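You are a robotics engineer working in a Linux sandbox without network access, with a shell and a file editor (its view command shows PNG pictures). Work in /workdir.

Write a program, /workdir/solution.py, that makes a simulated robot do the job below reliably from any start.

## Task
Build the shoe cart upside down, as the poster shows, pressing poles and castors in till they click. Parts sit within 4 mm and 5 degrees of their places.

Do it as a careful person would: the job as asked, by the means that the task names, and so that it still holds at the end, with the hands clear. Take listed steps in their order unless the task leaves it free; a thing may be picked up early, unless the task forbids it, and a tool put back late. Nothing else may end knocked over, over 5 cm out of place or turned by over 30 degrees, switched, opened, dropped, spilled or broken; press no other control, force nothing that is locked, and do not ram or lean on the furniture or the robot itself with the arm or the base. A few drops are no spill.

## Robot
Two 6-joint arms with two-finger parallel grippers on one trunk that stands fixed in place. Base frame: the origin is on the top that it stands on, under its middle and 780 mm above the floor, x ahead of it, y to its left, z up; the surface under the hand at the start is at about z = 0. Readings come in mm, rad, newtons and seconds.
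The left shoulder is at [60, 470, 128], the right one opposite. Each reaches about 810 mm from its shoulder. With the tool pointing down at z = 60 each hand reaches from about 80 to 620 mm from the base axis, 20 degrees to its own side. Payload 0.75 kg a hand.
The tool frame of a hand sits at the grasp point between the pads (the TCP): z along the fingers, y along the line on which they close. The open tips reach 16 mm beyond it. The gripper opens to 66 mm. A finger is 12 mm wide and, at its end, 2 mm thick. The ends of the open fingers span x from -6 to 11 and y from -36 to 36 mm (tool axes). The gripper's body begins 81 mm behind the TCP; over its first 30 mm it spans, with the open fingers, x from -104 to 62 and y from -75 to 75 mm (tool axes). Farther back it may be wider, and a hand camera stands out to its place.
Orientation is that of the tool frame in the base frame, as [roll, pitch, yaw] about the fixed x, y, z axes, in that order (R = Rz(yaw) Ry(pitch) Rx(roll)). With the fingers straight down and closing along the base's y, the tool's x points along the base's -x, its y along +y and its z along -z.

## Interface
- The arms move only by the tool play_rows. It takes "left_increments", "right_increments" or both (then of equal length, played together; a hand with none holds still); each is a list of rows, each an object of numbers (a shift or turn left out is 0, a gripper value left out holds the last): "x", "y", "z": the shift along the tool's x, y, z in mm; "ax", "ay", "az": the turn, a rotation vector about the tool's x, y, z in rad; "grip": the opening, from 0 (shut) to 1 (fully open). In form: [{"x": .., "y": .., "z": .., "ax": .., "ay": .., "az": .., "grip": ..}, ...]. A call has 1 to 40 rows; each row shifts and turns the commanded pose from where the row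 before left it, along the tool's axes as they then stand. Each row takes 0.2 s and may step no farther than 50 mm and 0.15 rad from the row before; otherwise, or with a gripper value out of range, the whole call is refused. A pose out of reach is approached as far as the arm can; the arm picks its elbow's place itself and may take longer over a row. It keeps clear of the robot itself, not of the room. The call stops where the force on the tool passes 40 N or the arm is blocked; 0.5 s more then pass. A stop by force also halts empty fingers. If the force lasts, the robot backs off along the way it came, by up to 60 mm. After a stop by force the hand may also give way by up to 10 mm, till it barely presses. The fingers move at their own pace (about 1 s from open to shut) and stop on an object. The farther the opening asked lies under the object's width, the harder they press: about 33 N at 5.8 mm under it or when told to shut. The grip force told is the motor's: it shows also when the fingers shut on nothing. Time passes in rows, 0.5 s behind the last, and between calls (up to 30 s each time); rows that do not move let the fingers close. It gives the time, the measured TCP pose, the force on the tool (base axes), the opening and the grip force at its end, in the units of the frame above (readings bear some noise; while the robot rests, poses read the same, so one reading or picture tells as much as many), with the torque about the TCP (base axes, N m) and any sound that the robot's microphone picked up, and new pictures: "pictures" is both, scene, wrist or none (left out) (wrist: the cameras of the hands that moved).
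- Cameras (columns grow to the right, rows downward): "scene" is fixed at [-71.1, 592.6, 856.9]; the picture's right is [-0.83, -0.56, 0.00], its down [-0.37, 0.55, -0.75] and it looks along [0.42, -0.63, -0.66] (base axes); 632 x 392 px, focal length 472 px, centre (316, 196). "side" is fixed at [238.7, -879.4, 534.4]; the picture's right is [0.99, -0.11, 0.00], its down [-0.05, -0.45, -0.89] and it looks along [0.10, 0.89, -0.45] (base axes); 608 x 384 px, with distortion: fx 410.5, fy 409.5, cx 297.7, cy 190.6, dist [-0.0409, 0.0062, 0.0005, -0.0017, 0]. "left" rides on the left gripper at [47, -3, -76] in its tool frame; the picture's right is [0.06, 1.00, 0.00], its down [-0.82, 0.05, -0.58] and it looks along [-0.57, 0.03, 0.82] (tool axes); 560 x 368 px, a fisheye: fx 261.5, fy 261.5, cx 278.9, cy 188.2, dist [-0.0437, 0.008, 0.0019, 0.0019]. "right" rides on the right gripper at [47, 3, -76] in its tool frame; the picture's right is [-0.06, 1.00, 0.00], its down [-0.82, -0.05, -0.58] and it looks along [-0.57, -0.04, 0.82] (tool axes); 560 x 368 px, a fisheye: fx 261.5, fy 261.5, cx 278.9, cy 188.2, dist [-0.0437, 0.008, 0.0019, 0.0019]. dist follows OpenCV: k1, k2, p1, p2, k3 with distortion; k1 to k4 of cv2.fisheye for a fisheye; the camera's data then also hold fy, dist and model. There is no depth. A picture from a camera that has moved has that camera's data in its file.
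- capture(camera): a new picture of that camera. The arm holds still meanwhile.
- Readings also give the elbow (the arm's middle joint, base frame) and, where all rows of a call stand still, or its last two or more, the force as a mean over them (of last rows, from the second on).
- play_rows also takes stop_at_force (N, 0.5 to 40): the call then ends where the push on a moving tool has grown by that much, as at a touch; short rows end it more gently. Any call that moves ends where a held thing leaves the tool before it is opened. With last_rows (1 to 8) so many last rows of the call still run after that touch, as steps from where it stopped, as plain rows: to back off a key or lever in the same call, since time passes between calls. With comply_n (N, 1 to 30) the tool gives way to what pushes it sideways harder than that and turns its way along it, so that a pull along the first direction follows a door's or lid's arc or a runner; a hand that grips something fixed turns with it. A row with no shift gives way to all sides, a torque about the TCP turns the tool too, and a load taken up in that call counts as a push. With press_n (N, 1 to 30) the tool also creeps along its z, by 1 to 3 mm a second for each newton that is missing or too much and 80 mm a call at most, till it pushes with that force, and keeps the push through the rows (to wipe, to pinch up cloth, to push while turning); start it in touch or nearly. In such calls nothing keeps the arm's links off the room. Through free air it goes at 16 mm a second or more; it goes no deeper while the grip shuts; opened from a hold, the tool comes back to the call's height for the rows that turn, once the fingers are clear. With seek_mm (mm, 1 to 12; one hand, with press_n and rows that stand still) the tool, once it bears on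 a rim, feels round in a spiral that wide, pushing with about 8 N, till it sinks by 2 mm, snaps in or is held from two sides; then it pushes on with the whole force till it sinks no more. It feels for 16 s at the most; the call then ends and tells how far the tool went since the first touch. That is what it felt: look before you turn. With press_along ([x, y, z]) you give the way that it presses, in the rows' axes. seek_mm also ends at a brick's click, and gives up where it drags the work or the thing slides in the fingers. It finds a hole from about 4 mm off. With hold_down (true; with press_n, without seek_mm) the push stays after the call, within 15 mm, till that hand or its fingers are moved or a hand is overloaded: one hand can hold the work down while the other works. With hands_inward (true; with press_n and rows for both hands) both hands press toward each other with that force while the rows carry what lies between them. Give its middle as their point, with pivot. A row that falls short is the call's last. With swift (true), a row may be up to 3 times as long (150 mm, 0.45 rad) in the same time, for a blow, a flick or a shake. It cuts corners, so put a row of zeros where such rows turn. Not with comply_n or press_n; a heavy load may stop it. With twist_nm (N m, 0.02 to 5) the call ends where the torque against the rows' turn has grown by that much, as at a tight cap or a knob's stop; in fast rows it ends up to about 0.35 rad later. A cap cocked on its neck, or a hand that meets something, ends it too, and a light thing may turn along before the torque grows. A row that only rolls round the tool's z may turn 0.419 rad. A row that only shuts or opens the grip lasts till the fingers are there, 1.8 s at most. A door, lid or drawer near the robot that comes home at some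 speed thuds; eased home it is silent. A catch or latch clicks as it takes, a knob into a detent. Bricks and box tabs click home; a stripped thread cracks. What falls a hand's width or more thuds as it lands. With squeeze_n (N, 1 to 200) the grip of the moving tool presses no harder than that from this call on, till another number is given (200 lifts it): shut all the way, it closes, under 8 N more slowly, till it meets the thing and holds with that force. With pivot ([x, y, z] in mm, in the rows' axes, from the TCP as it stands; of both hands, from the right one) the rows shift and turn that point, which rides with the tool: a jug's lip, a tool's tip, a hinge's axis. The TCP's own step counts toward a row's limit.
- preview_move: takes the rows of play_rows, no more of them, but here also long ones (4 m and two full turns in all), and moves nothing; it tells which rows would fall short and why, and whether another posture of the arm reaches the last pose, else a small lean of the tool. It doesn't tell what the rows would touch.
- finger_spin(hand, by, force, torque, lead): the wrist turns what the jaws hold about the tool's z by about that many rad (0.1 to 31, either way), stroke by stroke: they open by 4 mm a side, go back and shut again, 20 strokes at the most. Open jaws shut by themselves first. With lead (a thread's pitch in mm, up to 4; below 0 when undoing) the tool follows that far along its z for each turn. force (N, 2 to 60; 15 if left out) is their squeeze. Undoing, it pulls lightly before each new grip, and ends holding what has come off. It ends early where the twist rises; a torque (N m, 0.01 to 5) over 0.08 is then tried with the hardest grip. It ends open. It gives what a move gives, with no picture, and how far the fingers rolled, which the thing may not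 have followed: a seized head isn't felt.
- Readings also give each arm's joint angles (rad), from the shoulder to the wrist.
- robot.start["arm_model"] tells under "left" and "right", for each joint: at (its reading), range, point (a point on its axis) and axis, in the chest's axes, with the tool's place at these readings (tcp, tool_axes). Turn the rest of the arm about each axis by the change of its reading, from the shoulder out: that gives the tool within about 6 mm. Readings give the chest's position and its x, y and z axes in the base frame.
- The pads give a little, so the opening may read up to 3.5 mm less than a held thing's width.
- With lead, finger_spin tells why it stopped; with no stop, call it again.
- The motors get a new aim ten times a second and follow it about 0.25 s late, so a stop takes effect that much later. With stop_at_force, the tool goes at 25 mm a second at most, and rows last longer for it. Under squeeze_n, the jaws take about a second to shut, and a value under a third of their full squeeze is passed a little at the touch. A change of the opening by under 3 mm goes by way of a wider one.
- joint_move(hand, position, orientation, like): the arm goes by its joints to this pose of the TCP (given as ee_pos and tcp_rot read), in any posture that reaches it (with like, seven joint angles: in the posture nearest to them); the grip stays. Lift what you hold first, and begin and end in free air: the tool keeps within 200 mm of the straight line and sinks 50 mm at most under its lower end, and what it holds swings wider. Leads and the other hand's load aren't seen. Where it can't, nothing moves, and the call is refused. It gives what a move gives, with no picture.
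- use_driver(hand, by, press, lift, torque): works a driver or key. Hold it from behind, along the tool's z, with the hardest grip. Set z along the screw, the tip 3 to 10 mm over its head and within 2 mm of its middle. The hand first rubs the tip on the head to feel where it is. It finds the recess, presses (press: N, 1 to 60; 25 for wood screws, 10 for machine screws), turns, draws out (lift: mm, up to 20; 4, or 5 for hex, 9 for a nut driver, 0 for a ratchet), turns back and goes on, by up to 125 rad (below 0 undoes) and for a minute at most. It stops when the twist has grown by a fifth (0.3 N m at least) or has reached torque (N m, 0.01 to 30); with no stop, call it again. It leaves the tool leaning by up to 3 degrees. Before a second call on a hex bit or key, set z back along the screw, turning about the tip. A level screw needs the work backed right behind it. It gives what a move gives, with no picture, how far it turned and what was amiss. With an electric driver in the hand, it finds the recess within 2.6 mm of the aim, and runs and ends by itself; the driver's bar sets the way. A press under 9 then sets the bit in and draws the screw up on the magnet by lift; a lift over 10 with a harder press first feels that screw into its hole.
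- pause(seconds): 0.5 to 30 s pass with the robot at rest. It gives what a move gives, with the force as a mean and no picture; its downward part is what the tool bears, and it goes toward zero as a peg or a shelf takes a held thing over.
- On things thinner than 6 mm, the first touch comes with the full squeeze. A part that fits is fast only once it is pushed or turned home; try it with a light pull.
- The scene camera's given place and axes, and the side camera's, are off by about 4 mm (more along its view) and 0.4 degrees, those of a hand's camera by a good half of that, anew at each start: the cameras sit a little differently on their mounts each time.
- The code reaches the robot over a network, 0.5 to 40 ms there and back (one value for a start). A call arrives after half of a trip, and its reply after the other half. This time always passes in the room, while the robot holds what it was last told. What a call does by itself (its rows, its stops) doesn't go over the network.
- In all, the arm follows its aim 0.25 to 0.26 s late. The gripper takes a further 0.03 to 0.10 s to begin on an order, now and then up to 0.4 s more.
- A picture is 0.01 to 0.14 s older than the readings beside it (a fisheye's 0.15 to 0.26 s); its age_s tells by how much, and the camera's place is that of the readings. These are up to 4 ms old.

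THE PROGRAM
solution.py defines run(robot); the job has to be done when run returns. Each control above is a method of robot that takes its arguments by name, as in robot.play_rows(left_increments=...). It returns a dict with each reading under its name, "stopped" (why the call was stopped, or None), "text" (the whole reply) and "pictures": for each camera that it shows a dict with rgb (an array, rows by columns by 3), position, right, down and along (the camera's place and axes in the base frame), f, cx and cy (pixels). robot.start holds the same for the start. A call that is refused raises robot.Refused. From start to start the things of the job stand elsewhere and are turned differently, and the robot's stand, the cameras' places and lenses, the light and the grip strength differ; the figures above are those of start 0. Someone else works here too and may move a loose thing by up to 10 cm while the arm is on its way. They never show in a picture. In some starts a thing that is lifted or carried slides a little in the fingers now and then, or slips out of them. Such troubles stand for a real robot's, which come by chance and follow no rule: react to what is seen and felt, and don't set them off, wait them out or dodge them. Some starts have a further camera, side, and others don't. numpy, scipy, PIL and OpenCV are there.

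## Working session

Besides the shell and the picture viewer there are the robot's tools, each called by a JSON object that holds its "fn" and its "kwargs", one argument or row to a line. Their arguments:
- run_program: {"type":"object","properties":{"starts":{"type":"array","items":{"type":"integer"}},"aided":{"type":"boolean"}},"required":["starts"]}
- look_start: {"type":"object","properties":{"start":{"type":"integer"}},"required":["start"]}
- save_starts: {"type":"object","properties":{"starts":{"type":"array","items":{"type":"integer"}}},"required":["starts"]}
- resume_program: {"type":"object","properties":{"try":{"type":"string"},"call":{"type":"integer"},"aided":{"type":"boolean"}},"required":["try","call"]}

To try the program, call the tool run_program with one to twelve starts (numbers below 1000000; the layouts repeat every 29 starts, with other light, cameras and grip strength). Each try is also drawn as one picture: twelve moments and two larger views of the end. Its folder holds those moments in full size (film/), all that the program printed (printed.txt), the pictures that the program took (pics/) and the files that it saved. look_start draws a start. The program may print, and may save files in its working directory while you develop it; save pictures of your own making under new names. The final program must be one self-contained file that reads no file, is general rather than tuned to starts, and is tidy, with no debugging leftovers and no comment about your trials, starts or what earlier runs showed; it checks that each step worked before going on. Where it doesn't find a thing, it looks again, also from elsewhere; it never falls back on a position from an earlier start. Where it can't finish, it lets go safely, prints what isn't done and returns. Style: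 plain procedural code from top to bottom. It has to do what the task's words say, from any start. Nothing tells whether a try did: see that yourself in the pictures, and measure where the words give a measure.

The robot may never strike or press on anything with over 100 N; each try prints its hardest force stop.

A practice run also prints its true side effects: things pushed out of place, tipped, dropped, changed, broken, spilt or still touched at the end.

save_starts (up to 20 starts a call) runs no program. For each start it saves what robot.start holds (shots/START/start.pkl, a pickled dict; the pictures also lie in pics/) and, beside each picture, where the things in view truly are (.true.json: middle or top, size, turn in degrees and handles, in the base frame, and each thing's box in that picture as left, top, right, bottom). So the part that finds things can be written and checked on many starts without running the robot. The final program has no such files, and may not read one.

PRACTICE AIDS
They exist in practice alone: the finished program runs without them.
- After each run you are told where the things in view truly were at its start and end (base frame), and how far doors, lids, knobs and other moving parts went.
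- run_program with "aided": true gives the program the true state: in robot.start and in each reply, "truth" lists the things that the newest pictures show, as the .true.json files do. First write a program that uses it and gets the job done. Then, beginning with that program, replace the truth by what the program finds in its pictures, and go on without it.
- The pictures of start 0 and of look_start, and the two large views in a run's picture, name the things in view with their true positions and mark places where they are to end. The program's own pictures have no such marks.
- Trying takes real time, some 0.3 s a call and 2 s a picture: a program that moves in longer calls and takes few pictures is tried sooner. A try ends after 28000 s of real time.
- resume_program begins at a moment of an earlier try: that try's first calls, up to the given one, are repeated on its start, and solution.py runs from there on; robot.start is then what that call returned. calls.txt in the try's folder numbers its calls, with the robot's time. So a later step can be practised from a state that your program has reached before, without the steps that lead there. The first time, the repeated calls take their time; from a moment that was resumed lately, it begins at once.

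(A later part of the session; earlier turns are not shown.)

```bash
cd /workdir; cat src/75* src/78* src/80*
```

```text
# ---------------------------------------------------------------- calibration

def measure_mount(hand):
    """Find where the hand's camera really sits, from how it sees the open fingers."""
    view = make_view(hand, S.reply["pictures"][hand], tips_free=True)
    guess_white(view)
    tips = []
    for x, y in ((0, 0), (2, 0), (-2, 0), (0, 2), (0, -2)):
        fingers = Record(parts=[], pose=tool(hand) @ shift(x, y), spread=np.repeat([1.5, 1e-4], 3),
                         bodies=[(finger_shape(round(opening(hand))), np.eye(4))])
        tips.append(fit([held_still(view)], [fingers], (5, 4, 3, 2, 2)))
    best = max(tips, key=lambda f: f.scores[0])
    S.mount[hand] = inv(best.poses[0]) @ best.cameras[0]


def sightings_in(view, doubt):
    """The shelves' poses as a hand's camera sees them, and how to weigh errors of these."""
    view.pose = true_pose(view.camera, view.q) @ S.mount[view.camera]
    both = thing([S.white, S.blue], S.white.pose, np.full(6, 1e-4))
    free = Record(**{**vars(aligned(view, both, doubt)), "spread": np.repeat([10, .05], 3)})
    free.pose, result = fit([free], [both], (10, 8, 6, 4)).cameras[0], []
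    for shelf in both.parts:
        found = fit([held_still(free)], [thing([shelf], shelf.pose, np.repeat([10, .04], 3))])
        if found.scores[0] > .55 and found.tally[0, 0, 0] > 35:
            covariance = 6 * found.covariance[6:, 6:] + np.diag(np.repeat([1.3, .004], 3) ** 2)
            result.append(Record(view=view, shelf=shelf, seen=inv(found.cameras[0]) @ found.places[0],
                                 weights=np.linalg.cholesky(inv(covariance)).T))
    view.fields.clear()
    return result


def solve_arms(sightings, guesses):
    """The arms' errors and the shelves' poses that best explain the sightings."""
    shelves = [S.white, S.blue]
    corners = np.c_[SOCKETS, np.zeros(4)]
    spread = np.r_[ERROR_SPREAD, ERROR_SPREAD, np.tile([7, 7, 15, .1, .1, .02], 2)]
    joints = np.array([s.view.q for s in sightings])
    left = np.array([s.view.camera == "left" for s in sightings])[:, None, None]
    which = [int(s.shelf is S.blue) for s in sightings]
    seen, weights = (np.array([vars(s)[k] for s in sightings]) for k in ("seen", "weights"))

    def unpack(x):
        x = x * spread
        return dict(left=x[:18], right=x[18:36]), np.array(guesses) @ twist(x[36:].reshape(2, 6))

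    def misfit(x):
        errors, poses = unpack(x)
        cameras = np.where(left, *[true_pose(h, joints, errors[h]) @ S.mount[h] for h in OTHER])
        off = np.einsum("nij,nj->ni", weights, untwist(inv(cameras @ seen) @ poses[which]))
        off /= (1 + (off ** 2).sum(1, keepdims=True) / 30) ** .35
        heights = np.sort(apply(poses, corners)[..., 2], axis=1)
        heights[:, 2:] /= (1 + heights[:, 2:] ** 2) ** .45  # one side may rest on something
        return np.r_[x, off.ravel(), heights.ravel()]

    S.errors, poses = unpack(least_squares(misfit, 0 * spread, max_nfev=12).x)
    for shelf, pose in zip(shelves, poses):
        shelf.pose = pose


def find_shelves():
    """Find both shelves roughly in the fixed camera's picture, with the arms out of its way."""
    table = grid(steps(150, 600, 50), steps(-150, 450, 50), [20])
    for camera in [c for c in ("scene", "side", "scene") if c in S.cameras]:
        eye = np.array(S.robot.start["pictures"][camera]["position"])
        for hand in OTHER:
            asides = REST + grid(steps(-1.5, 0, .3), (-.5, 0, .4), [0], [0], [0], [0])
            asides = asides[arm_clearance(hand, asides, 66, obstacles(hand), None, True) > S.margin]
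            travel(hand, min(asides, key=lambda q: hidden(arm_bodies(hand, q), eye, table).mean()
                             + sweep(q, S.q[hand]) / 20000))
        view = take(camera)[0]
        guess_white(view)
        if all(find_shelf(shelf, [held_still(view)]) for shelf in (S.white, S.blue, S.white)):
            learn_white([view])
            return
    raise Trouble("the shelves were not found")


def calibrate():
    """Let each arm look at the shelves from many postures, to learn how its readings err."""
    guesses, views, sightings = [S.white.pose, S.blue.pose], {hand: [] for hand in OTHER}, []
    bosses = np.vstack([apply(T, np.c_[SOCKETS, np.full(4, SHELF_TOP)]) for T in guesses])
    for hand, share in (("left", .5), ("right", .15)):
        point, tried = middle_of(S.white) * (1 - share) + middle_of(S.blue) * share, []

        def novelty(q):
            apart = [norm((q - p) * [1, 1, 1, 1, 1.5, .6], axis=1) for p in tried]
            return -2.5 * np.min(apart, 0).clip(0, 1.5) if tried else 0

        while len(views[hand]) < 6 and len(tried) < 12:
            known = len(views[hand]) >= 2
            S.margin = 26 if known else 38
            view = look_at(hand, point, 330, (25, 85) if known else (50, 80),
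                           show=bosses[:8 if hand == "left" else 4], novelty=novelty)
            tried.append(S.q[hand])
            found = sightings_in(view, .09 if known else .15) if view else []
            if found:
                views[hand].append(view)
                sightings += found
                solve_arms(sightings, guesses)
        if len(views[hand]) < 4:
            raise Trouble(f"the {hand} arm could not be calibrated")
        rest(hand)
    solve_arms([s for hand in OTHER for v in views[hand] for s in sightings_in(v, .03)], guesses)
    for hand in OTHER:
        learn_white(views[hand])
    S.margin = 18


# ---------------------------------------------------------------- searching the table

# Where the hands look for parts: beside the shelves first, then over the rest of the table.
FIRST_LOOKS = [(190, -100), (400, -100), (610, -100), (610, -310), (400, -310), (190, -310)]
MORE_LOOKS = [(330, -250), (500, -200), (550, -500), (330, -500), (610, 110), (400, 110), (170, 110),
              (200, 310), (400, 310), (600, 300)]
TOP_DECK = 288  # the height of the fitted blue shelf's deck


def of_kind(kind, on=None):
    return [part for part in S.parts if part.kind == kind and on in (None, part.on)]


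def forget(part):
    S.parts = [p for p in S.parts if p is not part]


def best_views(views, point):
    """Up to three views that show what is round the point well."""
    def quality(view):
        local = apply(inv(view.pose), point + grid(*[(-18, 18)] * 3))
        return sample(open_area(view), project(view.lens, local)).mean() ** 2 / norm(local.mean(0))

    return sorted((v for v in views if quality(v) > .001), key=quality, reverse=True)[:3]


def close_look(point, eyes=()):
    """A view from near by, with whichever hand is free and gets there."""
    hands = sorted(OTHER, key=lambda hand: norm(SHOULDER[hand][:3, 3] - point))
    views = (look_at(hand, point, 150, (40, 90), eyes) for hand in hands if not S.held[hand])
    return next((view for view in views if view), None)


def known_blocks(but=None):
    bodies = [body(p) for p in S.parts if p.kind != "rack" and p is not but]
    return blocks_of(FIXTURES + bodies) + ROOM[1:2]


def inspect(part):
    """Look at a small part from several sides till its pose is sure. Gives the fit, or None."""
    point, views, found = (part.pose @ DRUMS[part.kind][1])[:3, 3], [], None
    for _ in range(4):
        view = close_look(point, [v.pose[:3, 3] for v in views])
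        views += [view] if view else []
        if len(views) >= 2 or (views and not view):
            near = [T[:3, 3] for T in spots(part.kind, views, 3, known_blocks(part), TOP_DECK * (point[2] > 200))
                    if 8 < norm(T[:3, 3] - point) < 50]
            found = max((recognise(part, p, views) for p in [point] + near[:1]), key=lambda f: f.merit)
            if found.merit < .45 or (found.merit > .65 and found.lead > .04) or not view:
                break
    return found if found and found.merit > .55 else None


def is_free(part):
    """Whether the part's middle lies outside all other things that are known."""
    return clearance(np.r_[middle_of(part), 0][None], known_blocks(part)) > 4


def add_found(kind, views):
    """Note the parts of a kind that the views show and that are not known yet."""
    part, finds = Record(kind=kind, on="table", pose=np.eye(4)), []
    for floor in (0, TOP_DECK) if S.blue.on == "cart" else (0,):
        for spot in spots(kind, views, 7 - len(of_kind(kind)), known_blocks(), floor):
            near = best_views(views, spot[:3, 3])
            if near:
                finds.append(find_pole(part, spot, views) if kind == "pole"
                             else recognise(part, spot[:3, 3], near))
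    for found in sorted(finds, key=lambda f: -f.merit):
        part.pose = found.places[0]
        if len(of_kind(kind)) < 4 and found.merit > (.65 if kind == "pole" else .42) and is_free(part):
            doubtful = kind != "pole" and (found.merit < .7 or len(found.views) < 2)
            found = inspect(part) if doubtful else found
            part.pose = found.places[0] if found else part.pose
            if found and is_free(part):
                new_part(kind, part.pose).inspected = doubtful


def add_rack(views):
    poles = np.array([p.pose @ shift(z=154) for p in of_kind("pole", "table")])
    x, y, _ = np.median(poles[:, :3, 2], 0)
    rack = new_part("rack", at(np.r_[np.median(poles[:, :2, 3], 0), 28]) @ rz(np.arctan2(y, x)))
    found = search(views, thing([rack], rack.pose, (4, 3, .5, .001, .001, .01)))
    if found.scores[0] > .25:
        rack.pose = found.places[0]


def survey(kinds, near=None):
    """Search till four parts of each kind are known, beginning near the given point."""
    looks, views = [np.array([x, y, 15.]) for x, y in FIRST_LOOKS + MORE_LOOKS], []
    if near is not None:
        looks.sort(key=lambda point: norm(point[:2] - near[:2]))
        looks.insert(0, np.r_[near[:2], 15])
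        if S.blue.on == "cart":
            looks.insert(1, middle_of(S.blue))
    for k, point in enumerate(looks):
        hand = "left" if point[1] > 60 else "right"
        if not S.held[OTHER[hand]]:
            rest(OTHER[hand])
        view = look_at(hand, point, 250, (50 if point[2] < 200 else 25, 90),
                       show=point + grid(*[(-100, 0, 100)] * 2, [0]))
        views += [view] if view else []
        if view and (near is not None or k + 1 >= len(FIRST_LOOKS)):
            for kind in [kind for kind in kinds if len(of_kind(kind)) < 4]:
                add_found(kind, views)
                for one in views:
                    one.fields.clear()
                if len(of_kind("pole", "table")) == 4 and not of_kind("rack"):
                    add_rack(views)
            if all(len(of_kind(kind)) == 4 for kind in kinds):
                break


# ---------------------------------------------------------------- ways to hold a part

def grips(kind, centres, angles, depth, width, cost=0, firm=True):
    """Tool poses in a part's frame. A centre's y is the line of closing, its z the way of approach.

    The centre lies depth beyond the TCP. Only a firm grip serves to fit the part.
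    """
    poses = [C @ ry(angle * DEG) @ rz(flip) @ shift(x=-3, z=-depth)
             for C, angle, flip in product(np.reshape(centres, (-1, 4, 4)), angles, (0, np.pi))]
    return [Record(pose=T, width=width, cost=cost, firm=firm) for T in poses
            if clearance(balls_at(SHAPES[kind], inv(T)), PALM.blocks) > 10]


def across(heights):
    return shift(z=heights) @ ry(90 * DEG)


def round_wheels(angles):
    return AXLE @ rz((np.array(angles) - 90) * DEG)


GRIPS = {
    "pole": (grips("pole", across(140), (-40, -20, 0, 20, 40), 4, 16)
             + grips("pole", across([105, 175]), (-40, -20, 0, 20, 40), 4, 16, .6)
             + grips("pole", across(140), (-20, 0, 20), 11, 16, 1.2)),
    "sleeve": (grips("sleeve", across(17), (0, 20, 40, 60), 8, 22)
               + grips("sleeve", across(26), (-30, -15, 0, 15, 25, 35, 45, 60), 8, 22, .2)
               + grips("sleeve", across(26), (75, 90), 6, 22, .2)
               + grips("sleeve", shift(z=17) @ rx(90 * DEG), (0,), 9, 34, 1, False)),
    "castor": (grips("castor", shift(3, 0, 46), steps(40, 200, 20), 3, 35)
               + grips("castor", shift(11.7, 0, 46), steps(-150, 30, 30), 1, 35, 2, False)
               + grips("castor", round_wheels([-45, -30, -15, 0]), steps(0, 340, 20), 6, 43, .3)
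               + grips("castor", round_wheels([-75, -60, 15]), steps(0, 340, 20), 6, 43, 1.2, False)
               + grips("castor", rz(steps(0, 330, 30) * DEG) @ across(9), (0, -30, -60), 10, 8, 1.5, False))}
SPINS, END_OVER_END = rz(steps(0, 345, 15) * DEG), shift(z=34) @ rx(np.pi)
# The turns that leave a part as it was, and those that it may be fitted with.
ALIKE = {"pole": SPINS, "sleeve": np.vstack([SPINS, SPINS @ END_OVER_END]), "castor": SPINS[:1]}
FITTING = {**ALIKE, "castor": SPINS}
# How high in the cart each part's lower end sits, and how far it slides to get there.
SEAT = {"pole": 8, "blue shelf": 268, "sleeve": 302, "castor": 321}
ENTRY = {"pole": 26, "blue shelf": 48, "sleeve": 14, "castor": 15}
HOPELESS = 40  # a cost above that of any way that is possible
SPARE = 16  # by how much the fingers open wider than the part


def column(records, name):
    return np.array([vars(record)[name] for record in records])


def present_grip(part):
    return Record(pose=inv(part.pose), width=part.grip.width, cost=0, firm=part.grip.firm)


def seat_of(kind, corner):
    return S.white.pose @ shift(*SOCKETS[corner], SEAT[kind])


def tightness(room):
    return np.where(room > -1.5, 2.5 * np.clip(1 - room / 8, 0, None) ** 2, np.inf)


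def way_costs(hand, kind, some_grips, stations, blocks):
    """By grip and turn, the cost of passing through tool poses given by station, grip and turn."""
    q, possible = posture(hand, np.array(stations))
    possible = possible.all(0) & (sweep(q, q[0]).max(0) < 300)
    costs, widths = np.full(possible.shape, np.inf), column(some_grips, "width")
    holds = inv(column(some_grips, "pose"))
    for width in np.unique(widths[possible.any(1)]):
        i, j = np.nonzero(possible & (widths == width)[:, None])
        wide, narrow = (tightness(arm_clearance(hand, q[:, i, j], width + spare, blocks).min(0))
                        for spare in (SPARE, SPARE / 2))
        own = tightness(forearm_clearance(hand, q[:, i, j], kind, holds[i]).min(0) - 10)
        costs[i, j] = strain(q[:, i, j]).max(0) + np.minimum(wide, narrow + 1) + own
    return costs + column(some_grips, "cost")[:, None]


def picking_costs(hand, part, more_blocks=()):
    T = part.pose @ ALIKE[part.kind] @ column(GRIPS[part.kind], "pose")[:, None]
    stations = [T, backed(T, 25), backed(T, 60), raised(T, 45)]
    costs = way_costs(hand, part.kind, GRIPS[part.kind], stations, [*obstacles(but=part), *more_blocks])
    return costs + .5 * (1 + T[..., 2, 2])


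def fitting_costs(hand, kind, some_grips, corner):
    """Grips are the better the more plainly the hand's own camera sees the part meet its seat."""
    seat, holds = seat_of(kind, corner), column(some_grips, "pose")
    T = seat @ FITTING[kind] @ holds[:, None]
    costs = way_costs(hand, kind, some_grips, [T, backed(T, 45), raised(T, ENTRY[kind] + 30)], obstacles())
    cameras, widths = holds @ S.mount[hand], column(some_grips, "width")
    dip = np.arcsin(unit(cameras[:, :3, 3])[:, 2]) / DEG
    mouth, seen = apply(inv(cameras), grid((-6, 6), (-6, 6), (0, -10, -22))), 0 * dip
    for width in np.unique(widths):
        seen[widths == width] = share_in_view(hand, width, mouth[widths == width])
    usable = column(some_grips, "firm") & (seen > .6)
    return costs + np.where(usable, 6 * (1 - seen) + ((dip - 38) / 40) ** 2, np.inf)[:, None]


def taking_costs(kind, held):
    """By grip and turn, how tightly the other hand's fingers pass those that hold the part."""
    T = inv(held.pose) @ ALIKE[kind] @ column(GRIPS[kind], "pose")[:, None]
    costs, widths = np.full(T.shape[:2], np.inf), column(GRIPS[kind], "width")
    for width in np.unique(widths):
        some = (T[..., 2, 2] < .05) & (widths == width)[:, None]
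        if some.any():
            room = np.min([clearance(balls_at(finger_shape(width + mine), backed(T[some], back)),
                                     finger_shape(held.width + its).blocks, 14)
                           for mine, back, its in ((0, 0, 0), (0, 0, SPARE), (SPARE, 0, 0), (SPARE, 15, 0))], 0)
            costs[some] = np.where(room > 4.5, ((14 - room) / 6) ** 2 + 1.5 * (1 + T[some][:, 2, 2]) ** 2, np.inf)
    return costs + column(GRIPS[kind], "cost")[:, None] + 2.5


@lru_cache(None)
def taking_table(kind):
    return np.array([taking_costs(kind, held).min(1) for held in GRIPS[kind]])


def finishing_costs(kind, corner):
    """By hand and grip, the cost of getting a held part fitted, with up to three hand-overs."""
    costs = {hand: fitting_costs(hand, kind, GRIPS[kind], corner).min(1) for hand in OTHER}
    for _ in range(3):
        costs = {hand: np.minimum(costs[hand], (taking_table(kind) + costs[OTHER[hand]]).min(1))
                 for hand in OTHER}
    return costs


def cheapest_pick(part, picking, onward):
    """The cost, hand, grip and turn of the best way to pick a part up and go on with it."""
    costs = np.array([picking[hand] + onward[hand][:, None] for hand in OTHER])
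    side, i, j = np.unravel_index(costs.argmin(), costs.shape)
    return min(costs.min(), HOPELESS), list(OTHER)[side], GRIPS[part.kind][i], ALIKE[part.kind][j]


def best_pick(parts, onwards):
    """The part, hand and grip for the first corner that leave good parts for the other corners.
    For each corner, onwards gives the costs of going on with each grip."""
    table = []
    for part in parts:
        picking = {hand: picking_costs(hand, part) for hand in OTHER}
        for costs in picking.values():
            costs += part.misses * (1 + 2 * S.random.random(costs.shape))
        table.append([cheapest_pick(part, picking, onward) for onward in onwards])
    orders = [order for order in permutations(range(len(parts))) if order and table[order[0]][0][0] < HOPELESS]
    if not orders:
        raise Trouble("no part is found that can be picked up")
    first = min(orders, key=lambda order: sum(table[k][n][0] for n, k in enumerate(order)))[0]
    _, hand, grip, turn_alike = table[first][0]
    parts[first].pose = parts[first].pose @ turn_alike
    return parts[first], hand, grip
```

```bash
cd /workdir; cat src/82* src/84*
```

```text
# ---------------------------------------------------------------- picking up and handing over

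def own_view(hand):
    """A new view whose camera counts as being just where its arm says."""
    return held_still(take(hand)[0])


def registered(view, item):
    """The view with its camera moved so that the thing, where it is known to be, suits the picture."""
    found = search([held_still(view)], item)
    return with_pose(view, item.pose @ inv(found.poses[0]) @ view.pose), found.scores[0]


def in_fingers(part, slack=1):
    """A held part, which may have slid or turned between the pads."""
    return thing([part], tool(part.on), slack * np.array([3, .7, 3, .015, .07, .015]))


def check_hold(hand):
    """Make sure that the hand still holds its part; else that is lost, somewhere below."""
    part = S.held[hand]
    if opening(hand) < part.grip.width / 2:
        lose(part)
        raise Trouble(f"the {part.kind} slipped out of the {hand} hand")


def set_free(part, pose):
    """Note that the part is in no hand any more, and where it is now."""
    S.held = {hand: None if held is part else held for hand, held in S.held.items()}
    part.on, part.pose = "table", pose


def lose(part):
    """Note that the part has to be looked for, beginning where it last was."""
    S.last_seen[part.kind] = middle_of(part)
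    set_free(part, place_of(part))
    if part is not S.blue:
        forget(part)


def look_in_hand(part):
    """See how the part sits between the fingers."""
    hand, view = part.on, own_view(part.on)
    check_hold(hand)
    found = search([view], in_fingers(part))
    if found.scores[0] < .5:
        found = max(found, search([view], in_fingers(part, 3), seeds=6), key=lambda f: f.scores[0])
    part.pose = inv(tool(hand)) @ found.places[0]


def grasp(hand, part, grip):
    """Shut the fingers and make sure that they hold the part as they should."""
    set_fingers(hand, 0)
    if not -5 < opening(hand) - grip.width < 4:
        set_fingers(hand, grip.width + SPARE)
        withdraw(hand)
        raise Trouble(f"the {hand} hand did not get hold of the {part.kind}")
    S.held[hand], part.on, part.pose, part.grip = part, hand, inv(grip.pose), grip


def withdraw(hand, length=45):
    glide(hand, backed(tool(hand), length), 12)


def open_for(hand, T, width, blocks):
    """Open the fingers for a part of that width, less wide where things stand close."""
    q = reach(hand, np.array([T, backed(T, 25)]))
    wide, narrow = (arm_clearance(hand, q, width + spare, blocks).min() for spare in (SPARE, SPARE / 2))
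    set_fingers(hand, width + (SPARE if wide > min(narrow - 1, 3) else SPARE / 2))


def approach(hand, grip, locate):
    """Bring the open fingers round a part, led by looks that tell its pose as this arm sees it."""
    for back in (40, 32, 32):
        goal = locate() @ grip.pose
        off = norm(apply(inv(tool(hand)), [goal[:3, 3]])[0, :2])
        if back < 40 and off < 3.5:
            break
        glide(hand, backed(goal, back), 12)
        q, onward = reach(hand, backed(goal, np.array([back, back - 4])))
        settle(hand, q, np.where(onward > q, 1, -1), jacobian(hand, q), 1.5)
    glide(hand, goal, 7)


def pick(part, hand, grip):
    def locate():
        found = search([own_view(hand)], loose(part, part.pose, 6, .06))
        if found.scores[0] < .45:
            lose(part)
            raise Trouble(f"the {part.kind} is not where it was")
        part.pose = found.places[0]
        return part.pose

    part.misses += 1
    rest(OTHER[hand])
    open_for(hand, part.pose @ grip.pose, grip.width, obstacles(but=part))
    travel(hand, reach(hand, backed(part.pose @ grip.pose, 60)))
    approach(hand, grip, locate)
    part.inspected = False
    grasp(hand, part, grip)
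    glide(hand, raised(tool(hand), 45), 8)
    look_in_hand(part)


def meeting(part, grip):
    """Postures for the giver and, a little short of the part, the taker; or None."""
    giver, taker, n = part.on, OTHER[part.on], 8000
    T = frame(Rotation.random(n, S.random).as_matrix(), S.random.uniform((150, -220, 130), (480, 280, 520), (n, 3)))
    G = T @ part.pose @ grip.pose
    given, possible = posture(giver, np.array([T, backed(T, 45)]))
    taken, also = posture(taker, np.array([G, backed(G, 65)]))
    some = np.flatnonzero(possible.all(0) & also.all(0) & (sweep(*given) < 200) & (sweep(*taken) < 250))
    costs = 2 * (strain(given).max(0) + strain(taken).max(0)) + sweep(given[0], S.q[giver]) / 900 + T[:, 2, 3] / 250
    blocks = obstacles(but=part)
    some = some[(arm_clearance(giver, given[:, some], opening(giver), blocks, part, True).min(0) > 25)
                & (arm_clearance(taker, taken[:, some], 66, blocks, None, True).min(0) > 25)]
    for k in some[costs[some].argsort()][:60]:
        bulk = blocks_of(arm_bodies(giver, given[0, k])[:2] + [(PALM, T[k])])
        if arm_clearance(taker, taken[:, k], grip.width + SPARE, bulk).min() > 10:
            return given[0, k], taken[1, k]
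    return None


def hand_over(part, costs):
    """Pass the part to the other hand, by the cheapest grip for which the two can meet."""
    giver, taker, kind = part.on, OTHER[part.on], part.kind
    for i, j in np.c_[np.unravel_index(costs.argsort(None)[:12], costs.shape)]:
        grip = Record(**{**vars(GRIPS[kind][i]), "pose": ALIKE[kind][j] @ GRIPS[kind][i].pose})
        postures = costs[i, j] < np.inf and meeting(part, grip)
        if postures:
            break
    else:
        raise Trouble(f"no way to hand the {kind} over")

    def locate():
        view, item = take(taker)[0], loose(part, place_of(part), 7, .04)
        found = fit([registered(view, item)[0]], [loose(part, place_of(part), .2, .002)])
        if found.scores[0] < .4:
            raise Trouble(f"the {taker} hand does not see the {kind}")
        return view.pose @ inv(found.cameras[0]) @ found.places[0]

    rest(taker)
    set_fingers(taker, grip.width + SPARE)
    travel(giver, postures[0])
    look_in_hand(part)
    travel(taker, postures[1])
    width = part.grip.width
    approach(taker, grip, locate)
    grasp(taker, part, grip)
    S.held[giver] = None
    relax(giver)
    set_fingers(giver, width + SPARE)
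    withdraw(giver)
    look_in_hand(part)


def put_down(part):
    """Lay a held small part on a free place of the table, clear of the cart and the shelf's way."""
    hand, form, n = part.on, SHAPES[part.kind], 40000
    T = frame(Rotation.random(n, S.random).as_matrix(), S.random.uniform((110, -380, 0), (560, 400, 0), (n, 3)))
    T = T[T[:, 2, 2] < -.3]
    balls = balls_at(form, T @ part.pose)
    T = raised(T, 3 - (balls[..., 2] - balls[..., 3]).min(1))
    blocks = obstacles(hand) + (built_cart() if part.kind in DRUMS else [])
    needed = [moved(S.white.pose, block((-205, 205), (-140, 600 if S.blue.on == "table" else 140), (0, 99)))]
    T = T[clearance(balls_at(form, T @ part.pose), blocks[1:] + needed) > 20]
    q, possible = posture(hand, np.array([T, raised(T, 70), backed(T, 45)]))
    heights = (T @ part.pose @ shift(z=MIDDLE[part.kind]))[:, 2, 3]
    for k in np.where(possible.all(0), heights + 5 * strain(q[0]), np.inf).argsort()[:300]:
        if possible[:, k].all() and arm_clearance(hand, q[:, k], opening(hand) + SPARE, blocks).min() > 3:
            travel(hand, q[1, k])
            glide(hand, T[k], 8)
            set_fingers(hand, part.grip.width + SPARE)
            lose(part)
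            return withdraw(hand)
    raise Trouble(f"no place to lay the {part.kind} down")


# ---------------------------------------------------------------- fitting a part to the cart

CLICKING = ("pole", "castor")
PUSH = {"pole": 26, "blue shelf": 8, "sleeve": 6, "castor": 30}  # N, the most that is used
HOVER = 8  # how far over the rim a part is lined up


def cart_about(pivot, slack, turn):
    return thing([S.white] + [p for p in S.parts if p.on == "cart"], pivot, np.repeat([slack, turn], 3))


def narrowed(view, point, radius):
    """The view with no more than what lies round the point."""
    local = apply(inv(view.pose), [point])[0]
    rows, columns = np.indices(view.usable.shape)
    x, y = project(view.lens, local)
    near = np.hypot(columns - x, rows - y) < radius * view.lens["f"] / norm(local)
    return Record(**{**vars(view), "usable": view.usable * near, "spread": view.spread / 4})


def places_in(view, item, point, radius):
    """The likeliest shifts of a thing across a view, judged round its point, each with its merit."""
    axes = np.linalg.svd([point - view.pose[:3, 3]])[2][1:]
    shifts, result = grid(*[steps(-24, 24, 1.2)] * 2) @ axes, []
    doubts = (norm(shifts, axis=1) / 70) ** 2
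    merits = agreement([narrowed(view, point, radius)], item, at(shifts), 1.2) - doubts
    for _ in range(4):
        k = merits.argmax()
        merits[norm(shifts - shifts[k], axis=1) < 4] = -np.inf
        found = judged([narrowed(view, point + shifts[k], radius)],
                       with_pose(item, at(shifts[k]) @ item.pose), (3, 2, 2))
        result.append((found.poses[0, :3, 3] - point, found.merit - doubts[k]))
    return result


def offset_between(views, ends, rims):
    """Where an end lies from a rim, given where each view shows them; and how far the views disagree."""
    rays = unit(ends - column(views, "pose")[:, :3, 3])
    across = np.eye(3) - rays[:, None] * rays[..., None]
    seen = np.einsum("nij,nj->ni", across, ends - rims)
    offset = np.linalg.solve(across.sum(0) + 1e-6 * np.eye(3), seen.sum(0))
    return offset, norm(across @ offset - seen)


def sight(part, corner, own, side):
    """Measure a held part, and give its seat in the same arm's frame.

    Its own hand's view and one from the side each tell how the part's end and the seat's rim
    lie to each other across that view, which no error of the camera's place spoils.
    """
    hand, views = part.on, [held_still(own), held_still(side)]
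    check_hold(hand)
    part.pose = inv(tool(hand)) @ search(views[:1], in_fingers(part)).places[0]
    seat = seat_of(part.kind, corner)
    end, rim = place_of(part)[:3, 3], (seat @ shift(z=ENTRY[part.kind]))[:3, 3]
    held, cart = thing([part], place_of(part), np.repeat([2, .01], 3)), cart_about(at(rim), 2, .005)
    choices = []
    for picks in product(places_in(views[1], held, end, 60), *[places_in(v, cart, rim, 32) for v in views]):
        shifts = np.array([np.zeros(3)] + [move for move, _ in picks]).reshape(2, 2, 3)
        offset, doubt = offset_between(views, end + shifts[0], rim + shifts[1])
        choices.append((sum(merit for _, merit in picks) - (doubt / 8) ** 2, shifts[0, 1], offset))
    _, side_error, offset = max(choices, key=lambda choice: choice[0])
    side, cart = with_pose(side, at(-side_error) @ side.pose), with_pose(cart, at(end - offset))
    views[1] = held_still(side)
    fits = [fit([narrowed(view, end - offset / 2, 22 + norm(offset) / 2)], [held, cart], (3, 2, 2))
            for view in views]
    offset, doubt = offset_between(views, *column(fits, "poses")[..., :3, 3].transpose(1, 0, 2))
    if column(fits, "scores").mean(0).min() < .25 or doubt > 4:
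        S.last_seen["white shelf"] = middle_of(S.white)
        raise Trouble(f"the {part.kind} or its seat is not seen")
    part.pose = inv(tool(hand)) @ fit([views[0], side], [in_fingers(part, .7)], (4, 3, 2, 2)).places[0]
    return at(place_of(part)[:3, 3] - offset - rim) @ seat


def home_for(part, seat):
    """The tool pose at which the held part would sit on the seat, turned as little as may be."""
    R = inv(seat) @ place_of(part)
    spin = np.arctan2(R[1, 0] - R[0, 1], R[0, 0] + R[1, 1])
    return seat @ rz(np.pi * round(spin / np.pi) if part is S.blue else spin) @ inv(part.pose)


def height_over(seat, part):
    return (inv(seat) @ place_of(part))[2, 3]


def poise(part, seat):
    """Bring the part over its seat's rim so that a turn of the shoulder alone takes it in,
    for a joint that stays as it is makes no new error."""
    hand, mouth = part.on, seat @ shift(z=ENTRY[part.kind])
    q = S.q[hand].copy()
    for _ in range(4):
        miss = (mouth - true_pose(hand, q) @ part.pose)[:3, 3]
        q[:3] += np.linalg.lstsq(jacobian(hand, q, part.pose)[:3].T, miss, rcond=.02)[0]
    off = inv(mouth) @ true_pose(hand, q) @ part.pose
    if part is S.blue or norm(off[:2, 2]) > 1.5 * DEG or norm(off[:3, 3]) > .1 or not np.all((q > LOW) & (q < HIGH)):
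        q = reach(hand, home_for(part, mouth))
    ends = SOCKETS if part is S.blue else [(0, 0)]
    moves = np.array([jacobian(hand, q, part.pose @ shift(x, y)) for x, y in ends])
    falls = moves[:, 1:2]
    levers = moves - falls * moves[..., 2:] / falls[..., 2:] + moves * [0, 0, .25]
    q[1] -= HOVER / np.abs(falls[..., 2]).min()
    if sweep(q, S.q[hand]) > 12:
        follow(hand, [q], 8)
    settle(hand, q, np.where(moves[..., 2].mean(0) > 1, -1, 1), np.hstack(levers) / len(ends) ** .5, .6)


def press(part, seat):
    """Lead the part down onto its seat, pushing harder as it is held up, though only lightly
    while it is still on the rim. Gives how far it has stayed over the seat."""
    hand, entry, clicks = part.on, ENTRY[part.kind], S.clicks
    for beyond in (3.5, 6.5):
        q = S.q[hand].copy()
        q[1] -= (height_over(seat, part) - entry + beyond) / jacobian(hand, q, part.pose)[1, 2]
        command = q + lead(hand, q, 1) + S.trim[hand]
        drive(hand, [np.where(np.arange(6) == 1, command, S.command[hand])], 3)
        if height_over(seat, part) < entry - 2:
            break
    q, down = S.q[hand], -seat[:3, 2]
    home = home_for(part, seat)
    way = np.where(reach(hand, at(3 * down) @ tool(hand)) > reach(hand, tool(hand)), 1, -1)
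    step = np.clip(down @ jacobian(hand, q).T @ bend_under(hand, q, 5 * down), 2.5, 5)
    push, height = 0, height_over(seat, part)
    for _ in range(36):
        q = reach(hand, at(-down * (height - step)) @ home)
        drive(hand, [q + lead(hand, q, way) + S.trim[hand] + bend_under(hand, q, push * down)], 4)
        last, height = height, height_over(seat, part)
        push += 4 * (last - height < step / 3)
        limit = min(PUSH[part.kind], 8) if height > entry - 4 else PUSH[part.kind]
        if S.clicks > clicks or push > limit or (part.kind not in CLICKING and height < 1):
            break
    relax(hand)
    return height


def bring_home(part, measure, is_home):
    """Line the part up by measures of its seat and press it home, as often as it takes. Gives the seat."""
    hand, entry, clicks = part.on, ENTRY[part.kind], S.clicks
    for aside in ((0, 0), (0, 0), (1.2, 0), (-.8, 1), (-.8, -1), (0, 0)):
        for _ in range(4):
            seat, before = measure(), place_of(part)
            poise(part, seat @ shift(*aside))
            if norm((place_of(part) - before)[:3, 3]) < 6:
                break
        try:
            height = press(part, seat @ shift(*aside))
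        except Trouble as trouble:
            print(trouble)
            height = height_over(seat, part)
        if S.clicks > clicks if part.kind in CLICKING else is_home(height):
            return seat
        check_hold(hand)
        glide(hand, raised(tool(hand), entry + HOVER + 2 - height), 6)
    raise Trouble(f"the {part.kind} does not go home")


def let_go(part, pose):
    """Release a part that now has that pose in the cart."""
    hand = part.on
    set_fingers(hand, part.grip.width + SPARE)
    part.on, part.pose, S.held[hand] = "cart", pose, None
    withdraw(hand)


def swept(part, home):
    """The bodies that an arm and its part will pass through on the way home and back."""
    postures = reach(part.on, np.array([home, backed(home, 45), raised(home, ENTRY[part.kind])]))
    return [b for q in postures for b in arm_bodies(part.on, q)] + [(SHAPES[part.kind], home @ part.pose)]


def follow_cart(corner, seat):
    """Move the cart's model part of the way to where that corner has been found."""
    arm, error = np.r_[SOCKETS[corner], 0], (inv(S.white.pose) @ seat)[:2, 3] - SOCKETS[corner]
    turned = np.cross(arm, np.r_[error, 0])[2] / (arm @ arm)
    S.white.pose = S.white.pose @ shift(*.3 * error) @ rz(.25 * turned)


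def is_seen(part, view):
    """Whether the view shows the part where it is taken to be."""
    view = registered(view, cart_about(at(middle_of(part)), 7, .01))[0]
    return judged([held_still(view)], loose(part, place_of(part), 1.5, .02), (3, 2, 2)).merit > .4


def insert(part, corner):
    """Fit the held part at its corner while the other hand watches, and let go of it."""
    hand, kind, watcher = part.on, part.kind, OTHER[part.on]
    turned = FITTING[kind][fitting_costs(hand, kind, [present_grip(part)], corner).argmin()]
    home = seat_of(kind, corner) @ turned @ inv(part.pose)
    if turned[2, 2] < 0:
        part.pose = part.pose @ END_OVER_END
    rest(watcher)
    travel(hand, reach(hand, raised(home, ENTRY[kind] + 28)))
    point, eye = (seat_of(kind, corner) @ shift(z=ENTRY[kind] + 8))[:3, 3], (tool(hand) @ S.mount[hand])[:3, 3]
    views = (look_at(watcher, point, distance, (8, 55), [eye], avoid=swept(part, home)) for distance in (130, 200, 300))
    fresh = [next((view for view in views if view), None)]
    if not fresh[0]:
        raise Trouble(f"the {kind}'s seat cannot be watched")

    def measure():
        return sight(part, corner, *(take(hand) + [fresh.pop()] if fresh else take(hand, watcher)))

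    seat = bring_home(part, measure, lambda height: height < 7)
    let_go(part, shift(*SOCKETS[corner], SEAT[kind]) @ inv(seat) @ home_for(part, seat) @ part.pose)
    follow_cart(corner, seat)
    if kind not in CLICKING and not is_seen(part, take(watcher)[0]):
        lose(part)
        raise Trouble(f"the {kind} has not stayed on its pole")


def deliver(part, corner, onward):
    """Hand the part over till a hand holds it so that it can fit it, then fit it."""
    for _ in range(5):
        held = present_grip(part)
        passing = taking_costs(part.kind, held) + onward[OTHER[part.on]][:, None]
        if fitting_costs(part.on, part.kind, [held], corner).min() < passing.min():
            return insert(part, corner)
        hand_over(part, passing)
    raise Trouble(f"found no grip to fit the {part.kind} with")
```

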